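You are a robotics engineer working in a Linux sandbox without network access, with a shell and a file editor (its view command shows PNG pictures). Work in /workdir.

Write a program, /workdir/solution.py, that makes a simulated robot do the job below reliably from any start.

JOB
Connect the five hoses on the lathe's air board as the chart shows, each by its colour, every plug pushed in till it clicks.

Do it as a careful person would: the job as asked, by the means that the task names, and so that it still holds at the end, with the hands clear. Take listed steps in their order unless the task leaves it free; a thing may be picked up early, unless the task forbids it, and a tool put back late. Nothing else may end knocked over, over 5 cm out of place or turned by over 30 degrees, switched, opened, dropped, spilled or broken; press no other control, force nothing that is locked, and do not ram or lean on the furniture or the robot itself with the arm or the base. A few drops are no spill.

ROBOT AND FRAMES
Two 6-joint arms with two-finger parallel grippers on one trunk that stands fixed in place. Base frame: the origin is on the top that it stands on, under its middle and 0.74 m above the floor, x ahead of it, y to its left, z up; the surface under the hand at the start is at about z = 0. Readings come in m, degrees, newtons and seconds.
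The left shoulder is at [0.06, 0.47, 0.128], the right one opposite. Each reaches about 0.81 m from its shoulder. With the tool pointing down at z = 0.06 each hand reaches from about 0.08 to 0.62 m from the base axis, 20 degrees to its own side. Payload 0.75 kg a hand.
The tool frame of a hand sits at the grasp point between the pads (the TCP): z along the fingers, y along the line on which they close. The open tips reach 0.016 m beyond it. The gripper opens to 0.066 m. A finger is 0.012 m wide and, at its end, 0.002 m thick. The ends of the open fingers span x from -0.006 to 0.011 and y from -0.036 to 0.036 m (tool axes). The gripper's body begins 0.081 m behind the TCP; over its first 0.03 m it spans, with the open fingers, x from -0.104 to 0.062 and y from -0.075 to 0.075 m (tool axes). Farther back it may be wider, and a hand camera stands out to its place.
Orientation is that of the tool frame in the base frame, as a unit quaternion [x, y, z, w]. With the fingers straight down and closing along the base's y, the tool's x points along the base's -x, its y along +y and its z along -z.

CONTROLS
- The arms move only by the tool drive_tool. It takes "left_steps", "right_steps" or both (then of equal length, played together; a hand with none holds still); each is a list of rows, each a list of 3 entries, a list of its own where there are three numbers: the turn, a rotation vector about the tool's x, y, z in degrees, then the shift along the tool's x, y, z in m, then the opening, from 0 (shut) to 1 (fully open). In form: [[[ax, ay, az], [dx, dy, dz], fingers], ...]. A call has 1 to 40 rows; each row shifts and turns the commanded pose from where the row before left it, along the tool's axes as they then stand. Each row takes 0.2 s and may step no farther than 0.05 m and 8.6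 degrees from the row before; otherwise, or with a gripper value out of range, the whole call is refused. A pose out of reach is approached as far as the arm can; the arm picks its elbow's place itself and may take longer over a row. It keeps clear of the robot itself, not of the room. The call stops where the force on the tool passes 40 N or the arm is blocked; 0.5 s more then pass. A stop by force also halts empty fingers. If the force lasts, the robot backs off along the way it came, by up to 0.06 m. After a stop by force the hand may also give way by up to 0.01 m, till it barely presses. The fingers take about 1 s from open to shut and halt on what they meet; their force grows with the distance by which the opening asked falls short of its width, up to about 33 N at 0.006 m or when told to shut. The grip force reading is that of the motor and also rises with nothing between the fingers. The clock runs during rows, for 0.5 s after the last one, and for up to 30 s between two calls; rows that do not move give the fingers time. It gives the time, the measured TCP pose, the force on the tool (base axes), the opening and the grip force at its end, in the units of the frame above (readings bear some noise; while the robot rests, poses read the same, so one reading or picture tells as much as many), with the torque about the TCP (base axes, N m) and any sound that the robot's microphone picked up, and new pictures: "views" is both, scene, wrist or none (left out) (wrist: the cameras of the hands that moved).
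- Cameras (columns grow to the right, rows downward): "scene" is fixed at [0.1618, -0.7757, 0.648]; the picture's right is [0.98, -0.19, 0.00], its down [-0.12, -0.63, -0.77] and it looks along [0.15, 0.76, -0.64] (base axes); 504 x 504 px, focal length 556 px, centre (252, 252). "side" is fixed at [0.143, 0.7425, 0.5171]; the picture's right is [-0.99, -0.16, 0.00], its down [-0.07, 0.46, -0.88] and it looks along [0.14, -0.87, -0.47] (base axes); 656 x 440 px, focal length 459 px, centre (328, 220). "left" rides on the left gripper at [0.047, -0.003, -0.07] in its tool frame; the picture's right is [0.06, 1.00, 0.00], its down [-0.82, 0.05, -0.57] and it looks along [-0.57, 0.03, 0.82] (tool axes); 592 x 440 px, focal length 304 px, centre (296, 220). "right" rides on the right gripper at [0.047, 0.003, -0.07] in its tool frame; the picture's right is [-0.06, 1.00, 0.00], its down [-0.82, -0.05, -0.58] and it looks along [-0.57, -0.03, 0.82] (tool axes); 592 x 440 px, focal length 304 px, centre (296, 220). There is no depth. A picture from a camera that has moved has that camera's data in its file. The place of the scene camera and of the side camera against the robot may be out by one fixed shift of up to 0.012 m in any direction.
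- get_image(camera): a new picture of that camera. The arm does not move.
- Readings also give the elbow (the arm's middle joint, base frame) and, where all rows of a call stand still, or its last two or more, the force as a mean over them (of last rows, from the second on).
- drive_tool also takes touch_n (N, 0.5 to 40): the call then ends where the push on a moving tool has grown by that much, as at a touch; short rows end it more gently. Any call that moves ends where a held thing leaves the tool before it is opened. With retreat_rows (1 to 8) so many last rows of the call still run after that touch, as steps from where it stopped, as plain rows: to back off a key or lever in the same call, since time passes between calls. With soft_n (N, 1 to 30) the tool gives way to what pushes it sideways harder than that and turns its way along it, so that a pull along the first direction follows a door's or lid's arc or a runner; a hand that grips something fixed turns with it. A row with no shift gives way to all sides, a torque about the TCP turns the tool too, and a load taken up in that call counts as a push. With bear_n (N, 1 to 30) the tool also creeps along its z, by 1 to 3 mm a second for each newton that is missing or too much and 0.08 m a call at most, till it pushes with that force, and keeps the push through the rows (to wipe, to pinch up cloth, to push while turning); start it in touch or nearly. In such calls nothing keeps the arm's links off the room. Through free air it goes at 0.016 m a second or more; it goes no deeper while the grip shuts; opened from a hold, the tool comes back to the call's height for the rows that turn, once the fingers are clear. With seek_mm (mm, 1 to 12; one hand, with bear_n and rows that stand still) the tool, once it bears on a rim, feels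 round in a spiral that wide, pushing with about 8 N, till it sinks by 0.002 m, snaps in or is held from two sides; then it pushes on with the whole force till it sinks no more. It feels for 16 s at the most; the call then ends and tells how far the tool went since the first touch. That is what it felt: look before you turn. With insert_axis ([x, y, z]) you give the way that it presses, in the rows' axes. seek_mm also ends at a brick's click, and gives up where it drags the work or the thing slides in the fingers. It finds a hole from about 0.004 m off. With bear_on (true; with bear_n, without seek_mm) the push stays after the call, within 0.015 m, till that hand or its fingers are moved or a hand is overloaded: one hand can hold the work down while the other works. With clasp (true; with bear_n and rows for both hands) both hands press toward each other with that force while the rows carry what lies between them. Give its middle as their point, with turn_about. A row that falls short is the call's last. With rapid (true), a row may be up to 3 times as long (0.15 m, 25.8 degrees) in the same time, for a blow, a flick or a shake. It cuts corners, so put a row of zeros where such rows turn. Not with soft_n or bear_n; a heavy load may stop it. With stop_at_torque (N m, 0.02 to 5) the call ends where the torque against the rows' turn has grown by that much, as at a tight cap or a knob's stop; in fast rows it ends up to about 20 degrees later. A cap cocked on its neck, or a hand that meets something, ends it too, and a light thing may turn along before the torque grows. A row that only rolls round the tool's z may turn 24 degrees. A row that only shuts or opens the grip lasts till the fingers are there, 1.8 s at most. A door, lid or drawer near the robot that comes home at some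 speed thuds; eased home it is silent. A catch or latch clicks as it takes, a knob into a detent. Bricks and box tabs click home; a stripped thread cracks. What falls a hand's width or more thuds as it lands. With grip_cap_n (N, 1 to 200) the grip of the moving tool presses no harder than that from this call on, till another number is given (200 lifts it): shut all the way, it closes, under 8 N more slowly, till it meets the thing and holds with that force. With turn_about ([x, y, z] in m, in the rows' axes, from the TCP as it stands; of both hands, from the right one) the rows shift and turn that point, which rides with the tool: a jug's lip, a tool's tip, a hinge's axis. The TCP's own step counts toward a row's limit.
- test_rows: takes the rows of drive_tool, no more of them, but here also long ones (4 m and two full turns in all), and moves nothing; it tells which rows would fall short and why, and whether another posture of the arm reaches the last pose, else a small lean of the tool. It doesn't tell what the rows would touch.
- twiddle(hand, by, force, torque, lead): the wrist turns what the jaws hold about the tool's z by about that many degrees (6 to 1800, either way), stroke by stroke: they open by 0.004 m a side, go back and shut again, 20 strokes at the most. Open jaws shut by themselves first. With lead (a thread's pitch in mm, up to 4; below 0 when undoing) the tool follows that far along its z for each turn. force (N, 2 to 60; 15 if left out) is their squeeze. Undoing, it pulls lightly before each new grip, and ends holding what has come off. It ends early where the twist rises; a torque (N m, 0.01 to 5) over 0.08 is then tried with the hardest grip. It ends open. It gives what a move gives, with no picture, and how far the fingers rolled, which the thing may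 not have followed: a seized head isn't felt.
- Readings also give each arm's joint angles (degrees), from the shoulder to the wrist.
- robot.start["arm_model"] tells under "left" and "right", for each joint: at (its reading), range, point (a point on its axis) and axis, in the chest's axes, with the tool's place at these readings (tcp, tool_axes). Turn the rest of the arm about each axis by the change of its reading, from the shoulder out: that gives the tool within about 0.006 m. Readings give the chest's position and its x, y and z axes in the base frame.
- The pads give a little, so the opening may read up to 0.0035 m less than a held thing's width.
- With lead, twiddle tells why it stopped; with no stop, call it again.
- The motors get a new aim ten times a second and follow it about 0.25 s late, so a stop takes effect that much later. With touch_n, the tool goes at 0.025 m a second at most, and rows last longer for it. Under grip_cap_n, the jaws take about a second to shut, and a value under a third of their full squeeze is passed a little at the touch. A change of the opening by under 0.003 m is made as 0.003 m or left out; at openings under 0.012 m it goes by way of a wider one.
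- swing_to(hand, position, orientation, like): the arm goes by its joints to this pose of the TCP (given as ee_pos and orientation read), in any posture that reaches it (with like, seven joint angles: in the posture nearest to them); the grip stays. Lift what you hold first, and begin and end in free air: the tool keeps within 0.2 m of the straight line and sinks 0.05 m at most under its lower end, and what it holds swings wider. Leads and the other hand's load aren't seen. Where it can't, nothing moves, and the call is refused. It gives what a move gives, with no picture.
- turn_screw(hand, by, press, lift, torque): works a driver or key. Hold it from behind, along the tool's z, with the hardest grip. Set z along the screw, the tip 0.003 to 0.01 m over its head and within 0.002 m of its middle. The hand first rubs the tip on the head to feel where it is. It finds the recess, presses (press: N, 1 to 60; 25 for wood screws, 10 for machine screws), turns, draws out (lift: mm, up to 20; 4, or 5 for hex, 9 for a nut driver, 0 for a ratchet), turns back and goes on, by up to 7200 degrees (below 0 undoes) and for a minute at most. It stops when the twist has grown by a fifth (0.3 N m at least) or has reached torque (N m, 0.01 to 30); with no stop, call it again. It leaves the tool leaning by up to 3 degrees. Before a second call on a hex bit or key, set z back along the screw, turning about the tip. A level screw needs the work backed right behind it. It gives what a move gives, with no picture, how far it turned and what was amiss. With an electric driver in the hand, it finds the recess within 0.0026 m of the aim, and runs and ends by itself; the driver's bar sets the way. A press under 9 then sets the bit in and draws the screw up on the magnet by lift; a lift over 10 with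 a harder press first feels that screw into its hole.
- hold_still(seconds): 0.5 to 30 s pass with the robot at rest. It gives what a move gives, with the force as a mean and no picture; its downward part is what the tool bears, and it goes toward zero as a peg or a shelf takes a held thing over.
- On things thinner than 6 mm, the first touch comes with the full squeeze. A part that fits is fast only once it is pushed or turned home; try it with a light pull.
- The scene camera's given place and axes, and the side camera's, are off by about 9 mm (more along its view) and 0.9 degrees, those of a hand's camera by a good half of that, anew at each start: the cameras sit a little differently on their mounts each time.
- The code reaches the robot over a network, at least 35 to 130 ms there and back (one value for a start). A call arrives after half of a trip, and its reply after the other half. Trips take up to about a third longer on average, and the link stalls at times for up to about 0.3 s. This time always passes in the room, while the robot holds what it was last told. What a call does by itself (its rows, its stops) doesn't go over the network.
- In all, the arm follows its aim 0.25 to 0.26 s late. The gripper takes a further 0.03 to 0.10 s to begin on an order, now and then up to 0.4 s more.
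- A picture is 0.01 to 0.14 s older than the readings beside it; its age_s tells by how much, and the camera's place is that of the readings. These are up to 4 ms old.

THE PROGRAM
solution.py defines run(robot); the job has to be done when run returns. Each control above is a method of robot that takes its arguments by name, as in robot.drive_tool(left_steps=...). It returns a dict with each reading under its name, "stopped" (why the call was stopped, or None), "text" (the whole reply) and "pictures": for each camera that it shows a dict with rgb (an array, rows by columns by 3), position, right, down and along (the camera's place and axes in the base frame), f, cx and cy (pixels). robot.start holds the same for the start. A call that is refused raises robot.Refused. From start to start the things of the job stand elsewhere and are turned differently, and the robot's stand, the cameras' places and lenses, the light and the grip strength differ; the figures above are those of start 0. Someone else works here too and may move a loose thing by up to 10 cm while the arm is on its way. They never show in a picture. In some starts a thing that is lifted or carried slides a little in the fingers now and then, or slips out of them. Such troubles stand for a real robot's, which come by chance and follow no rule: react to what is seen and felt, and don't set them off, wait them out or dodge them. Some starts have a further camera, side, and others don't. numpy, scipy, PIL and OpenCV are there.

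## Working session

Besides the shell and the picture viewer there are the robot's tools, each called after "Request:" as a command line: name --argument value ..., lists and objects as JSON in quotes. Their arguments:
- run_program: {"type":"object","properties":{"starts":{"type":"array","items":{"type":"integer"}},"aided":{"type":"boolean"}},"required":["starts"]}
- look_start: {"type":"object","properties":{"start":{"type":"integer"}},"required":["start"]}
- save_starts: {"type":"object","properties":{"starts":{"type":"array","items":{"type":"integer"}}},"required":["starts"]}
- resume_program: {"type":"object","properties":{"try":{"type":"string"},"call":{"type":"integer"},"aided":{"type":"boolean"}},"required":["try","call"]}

Start 0 reads:
t: 0.0
left_ee_pos: [0.2807, 0.0732, 0.2682]
left_orientation: [0.0, 1.0, 0.005, -0.003]
left_force: [-0.3, 0.5, -0.5]
left_torque: [0.03, 0.01, 0.0]
left_finger_gap: 0.066
left_finger_force: 0.2
left_joint angles: [60.9, 22.3, 0.0, 51.2, 0.1, 107.1, 60.8]
left_elbow: [0.1419, 0.322, 0.383]
right_ee_pos: [0.2909, -0.2019, 0.2691]
right_orientation: [-0.001, 1.0, -0.003, -0.004]
right_force: [-0.2, 0.0, -0.7]
right_torque: [0.0, -0.05, -0.02]
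right_finger_gap: 0.066
right_finger_force: 0.0
right_joint angles: [49.2, -0.2, 0.0, 82.3, 0.1, 98.5, 49.1]
right_elbow: [0.099, -0.425, 0.428]
chest position: [0.0, -0.0001, 0.1279]
chest axes: [[1.0, 0.0004, 0.0], [-0.0004, 1.0, 0.0], [0.0, 0.0, 1.0]]
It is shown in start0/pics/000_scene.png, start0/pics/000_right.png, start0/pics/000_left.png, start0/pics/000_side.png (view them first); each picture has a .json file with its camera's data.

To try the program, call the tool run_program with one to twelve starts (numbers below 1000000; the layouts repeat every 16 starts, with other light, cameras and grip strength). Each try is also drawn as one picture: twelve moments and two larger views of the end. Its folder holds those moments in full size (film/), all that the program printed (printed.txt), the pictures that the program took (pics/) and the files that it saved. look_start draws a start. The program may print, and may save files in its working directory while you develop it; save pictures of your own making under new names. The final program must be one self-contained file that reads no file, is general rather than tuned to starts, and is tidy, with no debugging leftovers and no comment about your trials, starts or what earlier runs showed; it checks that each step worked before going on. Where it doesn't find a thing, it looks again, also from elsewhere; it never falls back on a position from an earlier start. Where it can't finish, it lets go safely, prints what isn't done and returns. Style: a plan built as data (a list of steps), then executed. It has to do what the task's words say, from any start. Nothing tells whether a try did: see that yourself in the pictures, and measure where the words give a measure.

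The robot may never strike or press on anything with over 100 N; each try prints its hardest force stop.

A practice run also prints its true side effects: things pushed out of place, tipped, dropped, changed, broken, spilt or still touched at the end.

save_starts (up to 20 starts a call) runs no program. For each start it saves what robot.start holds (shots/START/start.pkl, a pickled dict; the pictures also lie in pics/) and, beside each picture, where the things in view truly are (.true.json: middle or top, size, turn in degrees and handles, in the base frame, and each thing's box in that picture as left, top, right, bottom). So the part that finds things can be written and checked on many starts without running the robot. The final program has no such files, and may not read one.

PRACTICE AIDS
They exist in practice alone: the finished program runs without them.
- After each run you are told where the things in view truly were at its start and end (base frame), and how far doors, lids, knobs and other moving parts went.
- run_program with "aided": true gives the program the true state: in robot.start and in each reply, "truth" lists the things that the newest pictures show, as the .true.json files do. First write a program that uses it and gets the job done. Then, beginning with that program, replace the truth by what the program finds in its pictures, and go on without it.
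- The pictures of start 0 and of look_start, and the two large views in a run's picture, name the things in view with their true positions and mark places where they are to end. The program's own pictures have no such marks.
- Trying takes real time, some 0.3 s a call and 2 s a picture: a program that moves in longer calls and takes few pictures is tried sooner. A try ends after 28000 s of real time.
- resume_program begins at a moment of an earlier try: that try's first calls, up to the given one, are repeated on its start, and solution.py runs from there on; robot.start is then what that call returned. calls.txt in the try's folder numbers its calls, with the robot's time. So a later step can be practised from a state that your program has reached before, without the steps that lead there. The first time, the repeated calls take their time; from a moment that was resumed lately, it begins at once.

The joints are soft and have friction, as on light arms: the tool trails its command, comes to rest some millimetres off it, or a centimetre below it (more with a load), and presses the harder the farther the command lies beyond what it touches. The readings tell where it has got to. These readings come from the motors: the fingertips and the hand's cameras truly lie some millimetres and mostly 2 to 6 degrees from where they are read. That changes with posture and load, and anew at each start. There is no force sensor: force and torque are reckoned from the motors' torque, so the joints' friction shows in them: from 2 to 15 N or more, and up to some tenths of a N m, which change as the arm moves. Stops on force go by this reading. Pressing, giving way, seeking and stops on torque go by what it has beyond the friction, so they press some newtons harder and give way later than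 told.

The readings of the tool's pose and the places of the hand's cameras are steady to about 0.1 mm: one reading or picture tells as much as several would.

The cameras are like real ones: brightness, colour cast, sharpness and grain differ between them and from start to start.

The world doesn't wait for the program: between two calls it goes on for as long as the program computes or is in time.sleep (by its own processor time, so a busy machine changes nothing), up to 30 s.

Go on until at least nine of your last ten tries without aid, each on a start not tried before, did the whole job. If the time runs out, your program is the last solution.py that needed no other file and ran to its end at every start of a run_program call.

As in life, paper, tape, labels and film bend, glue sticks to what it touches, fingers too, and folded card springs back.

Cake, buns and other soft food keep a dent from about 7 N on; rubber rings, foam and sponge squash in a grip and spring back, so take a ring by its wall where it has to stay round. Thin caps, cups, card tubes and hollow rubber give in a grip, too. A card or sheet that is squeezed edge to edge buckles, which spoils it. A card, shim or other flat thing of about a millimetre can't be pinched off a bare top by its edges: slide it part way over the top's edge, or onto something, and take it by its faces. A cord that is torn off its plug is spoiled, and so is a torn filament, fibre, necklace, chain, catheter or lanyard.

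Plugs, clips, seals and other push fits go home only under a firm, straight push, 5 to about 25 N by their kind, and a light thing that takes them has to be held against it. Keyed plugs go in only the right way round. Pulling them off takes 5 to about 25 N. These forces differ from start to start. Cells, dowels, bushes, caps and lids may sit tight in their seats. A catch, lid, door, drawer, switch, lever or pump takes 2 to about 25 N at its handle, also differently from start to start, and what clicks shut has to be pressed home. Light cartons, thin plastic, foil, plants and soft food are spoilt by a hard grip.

```bash
cd /workdir; ls -laR . | head -60; cat start0/pics/*.json; nproc; free -g; python3 -V
```

```text
.:
total 16
drwxr-xr-x  4 agent agent 4096 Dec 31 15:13 .
drwxr-xr-x 22 root  root  4096 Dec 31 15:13 ..
drwxr-xr-x  2 agent agent 4096 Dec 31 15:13 pics
drwxr-xr-x  3 agent agent 4096 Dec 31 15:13 start0

./pics:
total 8
drwxr-xr-x 2 agent agent 4096 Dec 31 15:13 .
drwxr-xr-x 4 agent agent 4096 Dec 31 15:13 ..

./start0:
total 12
drwxr-xr-x 3 agent agent 4096 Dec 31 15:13 .
drwxr-xr-x 4 agent agent 4096 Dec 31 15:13 ..
drwxr-xr-x 2 agent agent 4096 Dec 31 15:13 pics

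./start0/pics:
total 1608
drwxr-xr-x 2 agent agent   4096 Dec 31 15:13 .
drwxr-xr-x 3 agent agent   4096 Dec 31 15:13 ..
-rw-r--r-- 1 agent agent    196 Jan  1  1970 000_left.json
-rw-r--r-- 1 agent agent 363758 Jan  1  1970 000_left.png
-rw-r--r-- 1 agent agent    199 Jan  1  1970 000_right.json
-rw-r--r-- 1 agent agent 366146 Jan  1  1970 000_right.png
-rw-r--r-- 1 agent agent    197 Jan  1  1970 000_scene.json
-rw-r--r-- 1 agent agent 403167 Jan  1  1970 000_scene.png
-rw-r--r-- 1 agent agent    196 Jan  1  1970 000_side.json
-rw-r--r-- 1 agent agent 480199 Jan  1  1970 000_side.png
{"position": [0.2334, 0.0697, 0.339], "right": [-0.0592, 0.9982, 0.0106], "down": [0.8202, 0.0426, 0.5704], "along": [0.569, 0.0423, -0.8212], "f": 303.9, "cx": 296.0, "cy": 220.0, "age_s": 0.027}{"position": [0.2442, -0.1986, 0.3392], "right": [0.057, 0.9983, -0.0079], "down": [0.8217, -0.0424, 0.5683], "along": [0.567, -0.0388, -0.8228], "f": 303.9, "cx": 296.0, "cy": 220.0, "age_s": 0.044}{"position": [0.1618, -0.7757, 0.648], "right": [0.9817, -0.1906, 0.0], "down": [-0.1216, -0.6263, -0.7701], "along": [0.1468, 0.7559, -0.638], "f": 555.6, "cx": 252.0, "cy": 252.0, "age_s": 0.045}{"position": [0.143, 0.7425, 0.5171], "right": [-0.9874, -0.1585, 0.0], "down": [-0.0742, 0.4623, -0.8836], "along": [0.14, -0.8725, -0.4682], "f": 458.6, "cx": 328.0, "cy": 220.0, "age_s": 0.053}2
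               total        used        free      shared  buff/cache   available
Mem:               3           0           3           0           0           3
Swap:              0           0           0
Python 3.13.15
```

View /workdir/start0/pics/000_scene.png

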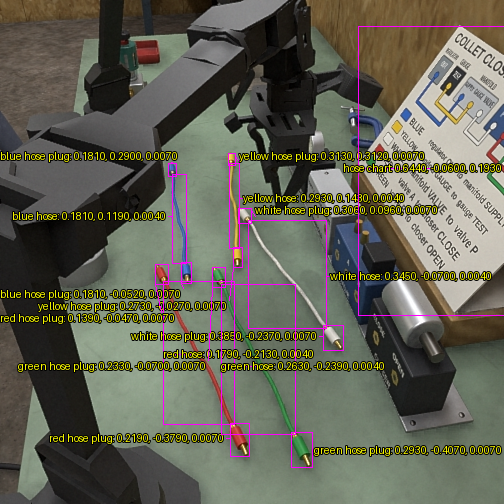

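View /workdir/start0/pics/000_right.png

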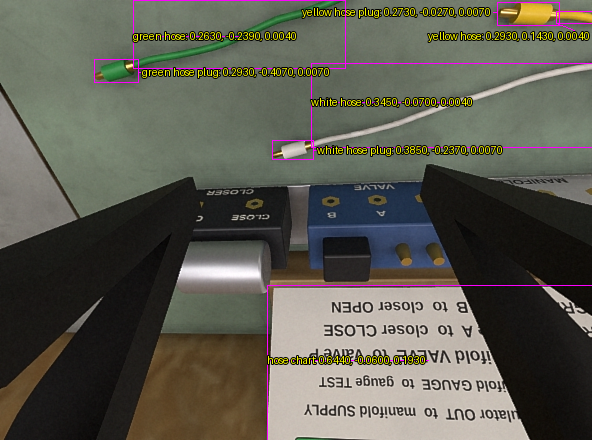

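View /workdir/start0/pics/000_left.png

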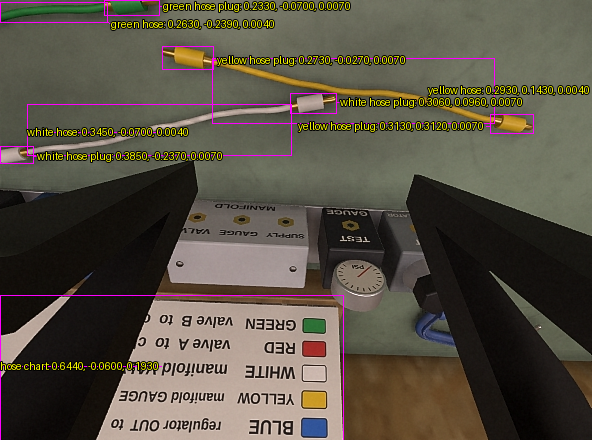

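View /workdir/start0/pics/000_side.png

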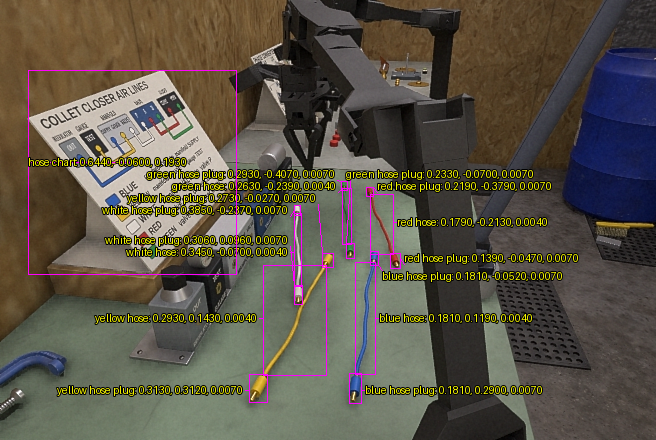

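Request:
save_starts --starts '[0,1,2,3,4,5,6,7,8,9,10,11,12,13,14,15]'

```text
shots/0: start.pkl, pics/000_scene.true.json, pics/000_right.true.json, pics/000_left.true.json, pics/000_side.true.json
shots/1: start.pkl, pics/000_scene.true.json, pics/000_right.true.json, pics/000_left.true.json, pics/000_side.true.json
shots/2: start.pkl, pics/000_scene.true.json, pics/000_right.true.json, pics/000_left.true.json, pics/000_side.true.json
shots/3: start.pkl, pics/000_scene.true.json, pics/000_right.true.json, pics/000_left.true.json, pics/000_side.true.json
shots/4: start.pkl, pics/000_scene.true.json, pics/000_right.true.json, pics/000_left.true.json, pics/000_side.true.json
shots/5: start.pkl, pics/000_scene.true.json, pics/000_right.true.json, pics/000_left.true.json, pics/000_side.true.json
shots/6: start.pkl, pics/000_scene.true.json, pics/000_right.true.json, pics/000_left.true.json, pics/000_side.true.json
shots/7: start.pkl, pics/000_scene.true.json, pics/000_right.true.json, pics/000_left.true.json, pics/000_side.true.json
shots/8: start.pkl, pics/000_scene.true.json, pics/000_right.true.json, pics/000_left.true.json, pics/000_side.true.json
shots/9: start.pkl, pics/000_scene.true.json, pics/000_right.true.json, pics/000_left.true.json, pics/000_side.true.json
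shots/10: start.pkl, pics/000_scene.true.json, pics/000_right.true.json, pics/000_left.true.json, pics/000_side.true.json
shots/11: start.pkl, pics/000_scene.true.json, pics/000_right.true.json, pics/000_left.true.json, pics/000_side.true.json
shots/12: start.pkl, pics/000_scene.true.json, pics/000_right.true.json, pics/000_left.true.json, pics/000_side.true.json
shots/13: start.pkl, pics/000_scene.true.json, pics/000_right.true.json, pics/000_left.true.json, pics/000_side.true.json
shots/14: start.pkl, pics/000_scene.true.json, pics/000_right.true.json, pics/000_left.true.json, pics/000_side.true.json
shots/15: start.pkl, pics/000_scene.true.json, pics/000_right.true.json, pics/000_left.true.json, pics/000_side.true.json
```

```bash
cd /workdir; ls shots/0 shots/0/pics; cat shots/0/pics/000_scene.true.json; python3 -c "
import pickle
s=pickle.load(open('shots/0/start.pkl','rb'))
for k,v in s.items():
    if k=='pictures':
        for c,p in v.items(): print(c,{a:(b if a!='rgb' else b.shape) for a,b in p.items()})
    else: print(k,repr(v))
"; pip list 2>/dev/null
```

```text
shots/0:
pics
start.pkl

shots/0/pics:
000_left.json
000_left.png
000_left.true.json
000_right.json
000_right.png
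000_right.true.json
000_scene.json
000_scene.png
000_scene.true.json
000_side.json
000_side.png
000_side.true.json
{"time_s": 0.0, "things": [{"name": "blue hose", "centre": [0.181, 0.119, 0.004], "corners": [[0.181, 0.269, 0.007], [0.181, -0.031, 0.007], [0.181, -0.031, 0.007], [0.181, 0.269, 0.007]], "top_z": 0.007, "box": [172, 174, 186, 263]}, {"name": "blue hose plug", "centre": [0.181, 0.29, 0.007], "size": [0.015, 0.015, 0.046], "yaw": -127.0, "tilt": 90, "foot_top_z": [0.0, 0.015], "box": [168, 163, 176, 176]}, {"name": "blue hose plug", "centre": [0.181, -0.052, 0.007], "size": [0.015, 0.015, 0.046], "yaw": -114.0, "tilt": 90, "foot_top_z": [0.0, 0.015], "box": [181, 262, 191, 283]}, {"name": "yellow hose", "centre": [0.293, 0.143, 0.004], "corners": [[0.275, -0.006, 0.007], [0.275, -0.006, 0.007], [0.311, 0.292, 0.007], [0.311, 0.292, 0.007]], "top_z": 0.007, "box": [229, 163, 239, 248]}, {"name": "yellow hose plug", "centre": [0.313, 0.312, 0.007], "size": [0.015, 0.015, 0.046], "yaw": -128.0, "tilt": 90, "foot_top_z": [0.0, 0.015], "box": [228, 153, 235, 165]}, {"name": "yellow hose plug", "centre": [0.273, -0.027, 0.007], "size": [0.015, 0.015, 0.046], "yaw": -132.0, "tilt": 90, "foot_top_z": [0.0, 0.015], "box": [233, 247, 242, 267]}, {"name": "white hose", "centre": [0.345, -0.07, 0.004], "corners": [[0.311, 0.076, 0.007], [0.38, -0.216, 0.007], [0.38, -0.216, 0.007], [0.311, 0.076, 0.007]], "top_z": 0.007, "box": [248, 220, 326, 328]}, {"name": "white hose plug", "centre": [0.306, 0.096, 0.007], "size": [0.015, 0.015, 0.046], "yaw": -110.0, "tilt": 90, "foot_top_z": [0.0, 0.015], "box": [238, 208, 251, 223]}, {"name": "white hose plug", "centre": [0.385, -0.237, 0.007], "size": [0.015, 0.015, 0.046], "yaw": -108.0, "tilt": 90, "foot_top_z": [0.0, 0.015],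 "box": [323, 325, 343, 350]}, {"name": "red hose", "centre": [0.179, -0.213, 0.004], "corners": [[0.144, -0.067, 0.007], [0.214, -0.359, 0.007], [0.214, -0.359, 0.007], [0.144, -0.067, 0.007]], "top_z": 0.007, "box": [163, 281, 234, 424]}, {"name": "red hose plug", "centre": [0.139, -0.047, 0.007], "size": [0.015, 0.015, 0.046], "yaw": -115.0, "tilt": 90, "foot_top_z": [0.0, 0.015], "box": [155, 264, 168, 284]}, {"name": "red hose plug", "centre": [0.219, -0.379, 0.007], "size": [0.015, 0.015, 0.046], "yaw": -105.0, "tilt": 90, "foot_top_z": [0.0, 0.015], "box": [230, 423, 249, 456]}, {"name": "green hose", "centre": [0.263, -0.239, 0.004], "corners": [[0.237, -0.091, 0.007], [0.289, -0.386, 0.007], [0.289, -0.386, 0.007], [0.237, -0.091, 0.007]], "top_z": 0.007, "box": [221, 284, 295, 434]}, {"name": "green hose plug", "centre": [0.233, -0.07, 0.007], "size": [0.015, 0.015, 0.046], "yaw": -114.0, "tilt": 90, "foot_top_z": [0.0, 0.015], "box": [212, 267, 225, 287]}, {"name": "green hose plug", "centre": [0.293, -0.407, 0.007], "size": [0.015, 0.015, 0.046], "yaw": -112.0, "tilt": 90, "foot_top_z": [0.0, 0.015], "box": [291, 432, 312, 467]}, {"name": "hose chart", "centre": [0.644, -0.06, 0.193], "size": [0.42, 0.193, 0.265], "yaw": -90.0, "tilt": 0, "foot_top_z": [0.06, 0.325], "box": [358, 26, 504, 315]}]}stopped None
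text 't: 0.0\nleft_ee_pos: [0.2807, 0.0732, 0.2682]\nleft_orientation: [0.0, 1.0, 0.005, -0.003]\nleft_force: [-0.3, 0.5, -0.5]\nleft_torque: [0.03, 0.01, 0.0]\nleft_finger_gap: 0.066\nleft_finger_force: 0.2\nleft_joint angles: [60.9, 22.3, 0.0, 51.2, 0.1, 107.1, 60.8]\nleft_elbow: [0.1419, 0.322, 0.383]\nright_ee_pos: [0.2909, -0.2019, 0.2691]\nright_orientation: [-0.001, 1.0, -0.003, -0.004]\nright_force: [-0.2, 0.0, -0.7]\nright_torque: [0.0, -0.05, -0.02]\nright_finger_gap: 0.066\nright_finger_force: 0.0\nright_joint angles: [49.2, -0.2, 0.0, 82.3, 0.1, 98.5, 49.1]\nright_elbow: [0.099, -0.425, 0.428]\nchest position: [0.0, -0.0001, 0.1279]\nchest axes: [[1.0, 0.0004, 0.0], [-0.0004, 1.0, 0.0], [0.0, 0.0, 1.0]]'
t 0.0
left_ee_pos [0.2807, 0.0732, 0.2682]
left_orientation [0.0, 1.0, 0.005, -0.003]
left_force [-0.3, 0.5, -0.5]
left_torque [0.03, 0.01, 0.0]
left_finger_gap 0.066
left_finger_force 0.2
left_joint angles [60.9, 22.3, 0.0, 51.2, 0.1, 107.1, 60.8]
left_elbow [0.1419, 0.322, 0.383]
right_ee_pos [0.2909, -0.2019, 0.2691]
right_orientation [-0.001, 1.0, -0.003, -0.004]
right_force [-0.2, 0.0, -0.7]
right_torque [0.0, -0.05, -0.02]
right_finger_gap 0.066
right_finger_force 0.0
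right_joint angles [49.2, -0.2, 0.0, 82.3, 0.1, 98.5, 49.1]
right_elbow [0.099, -0.425, 0.428]
chest position [0.0, -0.0001, 0.1279]
chest axes [[1.0, 0.0004, 0.0], [-0.0004, 1.0, 0.0], [0.0, 0.0, 1.0]]
scene {'position': array([ 0.1618, -0.7757,  0.648 ]), 'right': array([ 0.9817, -0.1906,  0.    ]), 'down': array([-0.1216, -0.6263, -0.7701]), 'along': array([ 0.1468,  0.7559, -0.638 ]), 'f': 555.6, 'cx': 252.0, 'cy': 252.0, 'age_s': 0.045, 'rgb': (504, 504, 3)}
right {'position': array([ 0.2442, -0.1986,  0.3392]), 'right': array([ 0.057 ,  0.9983, -0.0079]), 'down': array([ 0.8217, -0.0424,  0.5683]), 'along': array([ 0.567 , -0.0388, -0.8228]), 'f': 303.9, 'cx': 296.0, 'cy': 220.0, 'age_s': 0.044, 'rgb': (440, 592, 3)}
left {'position': array([0.2334, 0.0697, 0.339 ]), 'right': array([-0.0592,  0.9982,  0.0106]), 'down': array([0.8202, 0.0426, 0.5704]), 'along': array([ 0.569 ,  0.0423, -0.8212]), 'f': 303.9, 'cx': 296.0, 'cy': 220.0, 'age_s': 0.027, 'rgb': (440, 592, 3)}
side {'position': array([0.143 , 0.7425, 0.5171]), 'right': array([-0.9874, -0.1585,  0.    ]), 'down': array([-0.0742,  0.4623, -0.8836]), 'along': array([ 0.14  , -0.8725, -0.4682]), 'f': 458.6, 'cx': 328.0, 'cy': 220.0, 'age_s': 0.053, 'rgb': (440, 656, 3)}
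arm_model {'left': {'at': [60.91, 22.32, 0.01, 51.24, 0.06, 107.14, 60.81], 'range': [[-175.0, 175.0], [-104.0, 70.0], [0.0, 0.0], [2.0, 178.0], [-175.0, 175.0], [-105.0, 126.0], [-175.0, 175.0]], 'point': [[0.06, 0.47, -0.048], [0.06, 0.47, 0.0], [0.06, 0.47, 0.0], [0.1422, 0.3223, 0.255], [0.2354, 0.1547, 0.3116], [0.2821, 0.0709, 0.3399], [0.2814, 0.072, 0.2352]], 'axis': [[0.0, 0.0, -1.0], [0.8738, 0.4862, 0.0], [0.0, 0.0, 0.0], [0.8738, 0.4862, 0.0], [-0.4663, 0.8381, -0.2832], [0.874, 0.486, -0.0009], [0.0067, -0.01, 0.9999]], 'slides': [False, False, False, False, False, False, False], 'tcp': [0.2808, 0.0729, 0.1402], 'tool_axes': [[-1.0, 0.0012, 0.0059], [0.0012, 0.9999, 0.01], [-0.0059, 0.01, -0.9999]]}, 'right': {'at': [49.21, -0.15, 0.0, 82.35, 0.12, 98.47, 49.05], 'range': [[-175.0, 175.0], [-104.0, 70.0], [0.0, 0.0], [2.0, 178.0], [-175.0, 175.0], [-105.0, 126.0], [-175.0, 175.0]], 'point': [[0.06, -0.47, -0.048], [0.06, -0.47, 0.0], [0.06, -0.47, 0.0], [0.0984, -0.4255, 0.3002], [0.2278, -0.2755, 0.3274], [0.2926, -0.2005, 0.3409], [0.2916, -0.2013, 0.2362]], 'axis': [[0.0, 0.0, 1.0], [-0.7571, 0.6533, 0.0], [0.0, 0.0, 0.0], [-0.7571, 0.6533, 0.0], [0.6473, 0.75, 0.1358], [-0.7572, 0.6531, 0.002], [-0.0092, -0.0075, -0.9999]], 'slides': [False, False, False, False, False, False, False], 'tcp': [0.2908, -0.202, 0.1412], 'tool_axes': [[-1.0, -0.0022, 0.0084], [-0.0022, 1.0, -0.0075], [-0.0084, -0.0075, -0.9999]]}}
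```

```bash
cd /workdir; mkdir -p v; python3 -c "
from PIL import Image
for cam,(w,h) in dict(scene=(504,504),side=(656,440),left=(592,440),right=(592,440)).items():
  for k in range(2):
    M=Image.new('RGB',(w*3,h*3))
    for i in range(8):
        try:
            im=Image.open(f'shots/{k*8+i}/pics/000_{cam}.png'); print(cam,k*8+i,im.size)
            M.paste(im,((i%3)*w,(i//3)*h))
        except Exception as e: print(e)
    M.save(f'v/m_{cam}{k}.png')
" | tr '\n' ';'
```

```text
scene 0 (504, 504);scene 1 (504, 504);scene 2 (504, 504);scene 3 (504, 504);scene 4 (504, 504);scene 5 (504, 504);scene 6 (504, 504);scene 7 (504, 504);scene 8 (504, 504);scene 9 (504, 504);scene 10 (504, 504);scene 11 (504, 504);scene 12 (504, 504);scene 13 (504, 504);scene 14 (504, 504);scene 15 (504, 504);side 0 (656, 440);side 1 (656, 440);side 2 (656, 440);side 3 (656, 440);side 4 (656, 440);side 5 (656, 440);side 6 (656, 440);side 7 (656, 440);side 8 (656, 440);side 9 (656, 440);side 10 (656, 440);side 11 (656, 440);side 12 (656, 440);side 13 (656, 440);side 14 (656, 440);side 15 (656, 440);left 0 (592, 440);left 1 (592, 440);left 2 (592, 440);left 3 (592, 440);left 4 (592, 440);left 5 (592, 440);left 6 (592, 440);left 7 (592, 440);left 8 (592, 440);left 9 (592, 440);left 10 (592, 440);left 11 (592, 440);left 12 (592, 440);left 13 (592, 440);left 14 (592, 440);left 15 (592, 440);right 0 (592, 440);right 1 (592, 440);right 2 (592, 440);right 3 (592, 440);right 4 (592, 440);right 5 (592, 440);right 6 (592, 440);right 7 (592, 440);right 8 (592, 440);right 9 (592, 440);right 10 (592, 440);right 11 (592, 440);right 12 (592, 440);right 13 (592, 440);right 14 (592, 440);right 15 (592, 440);
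```

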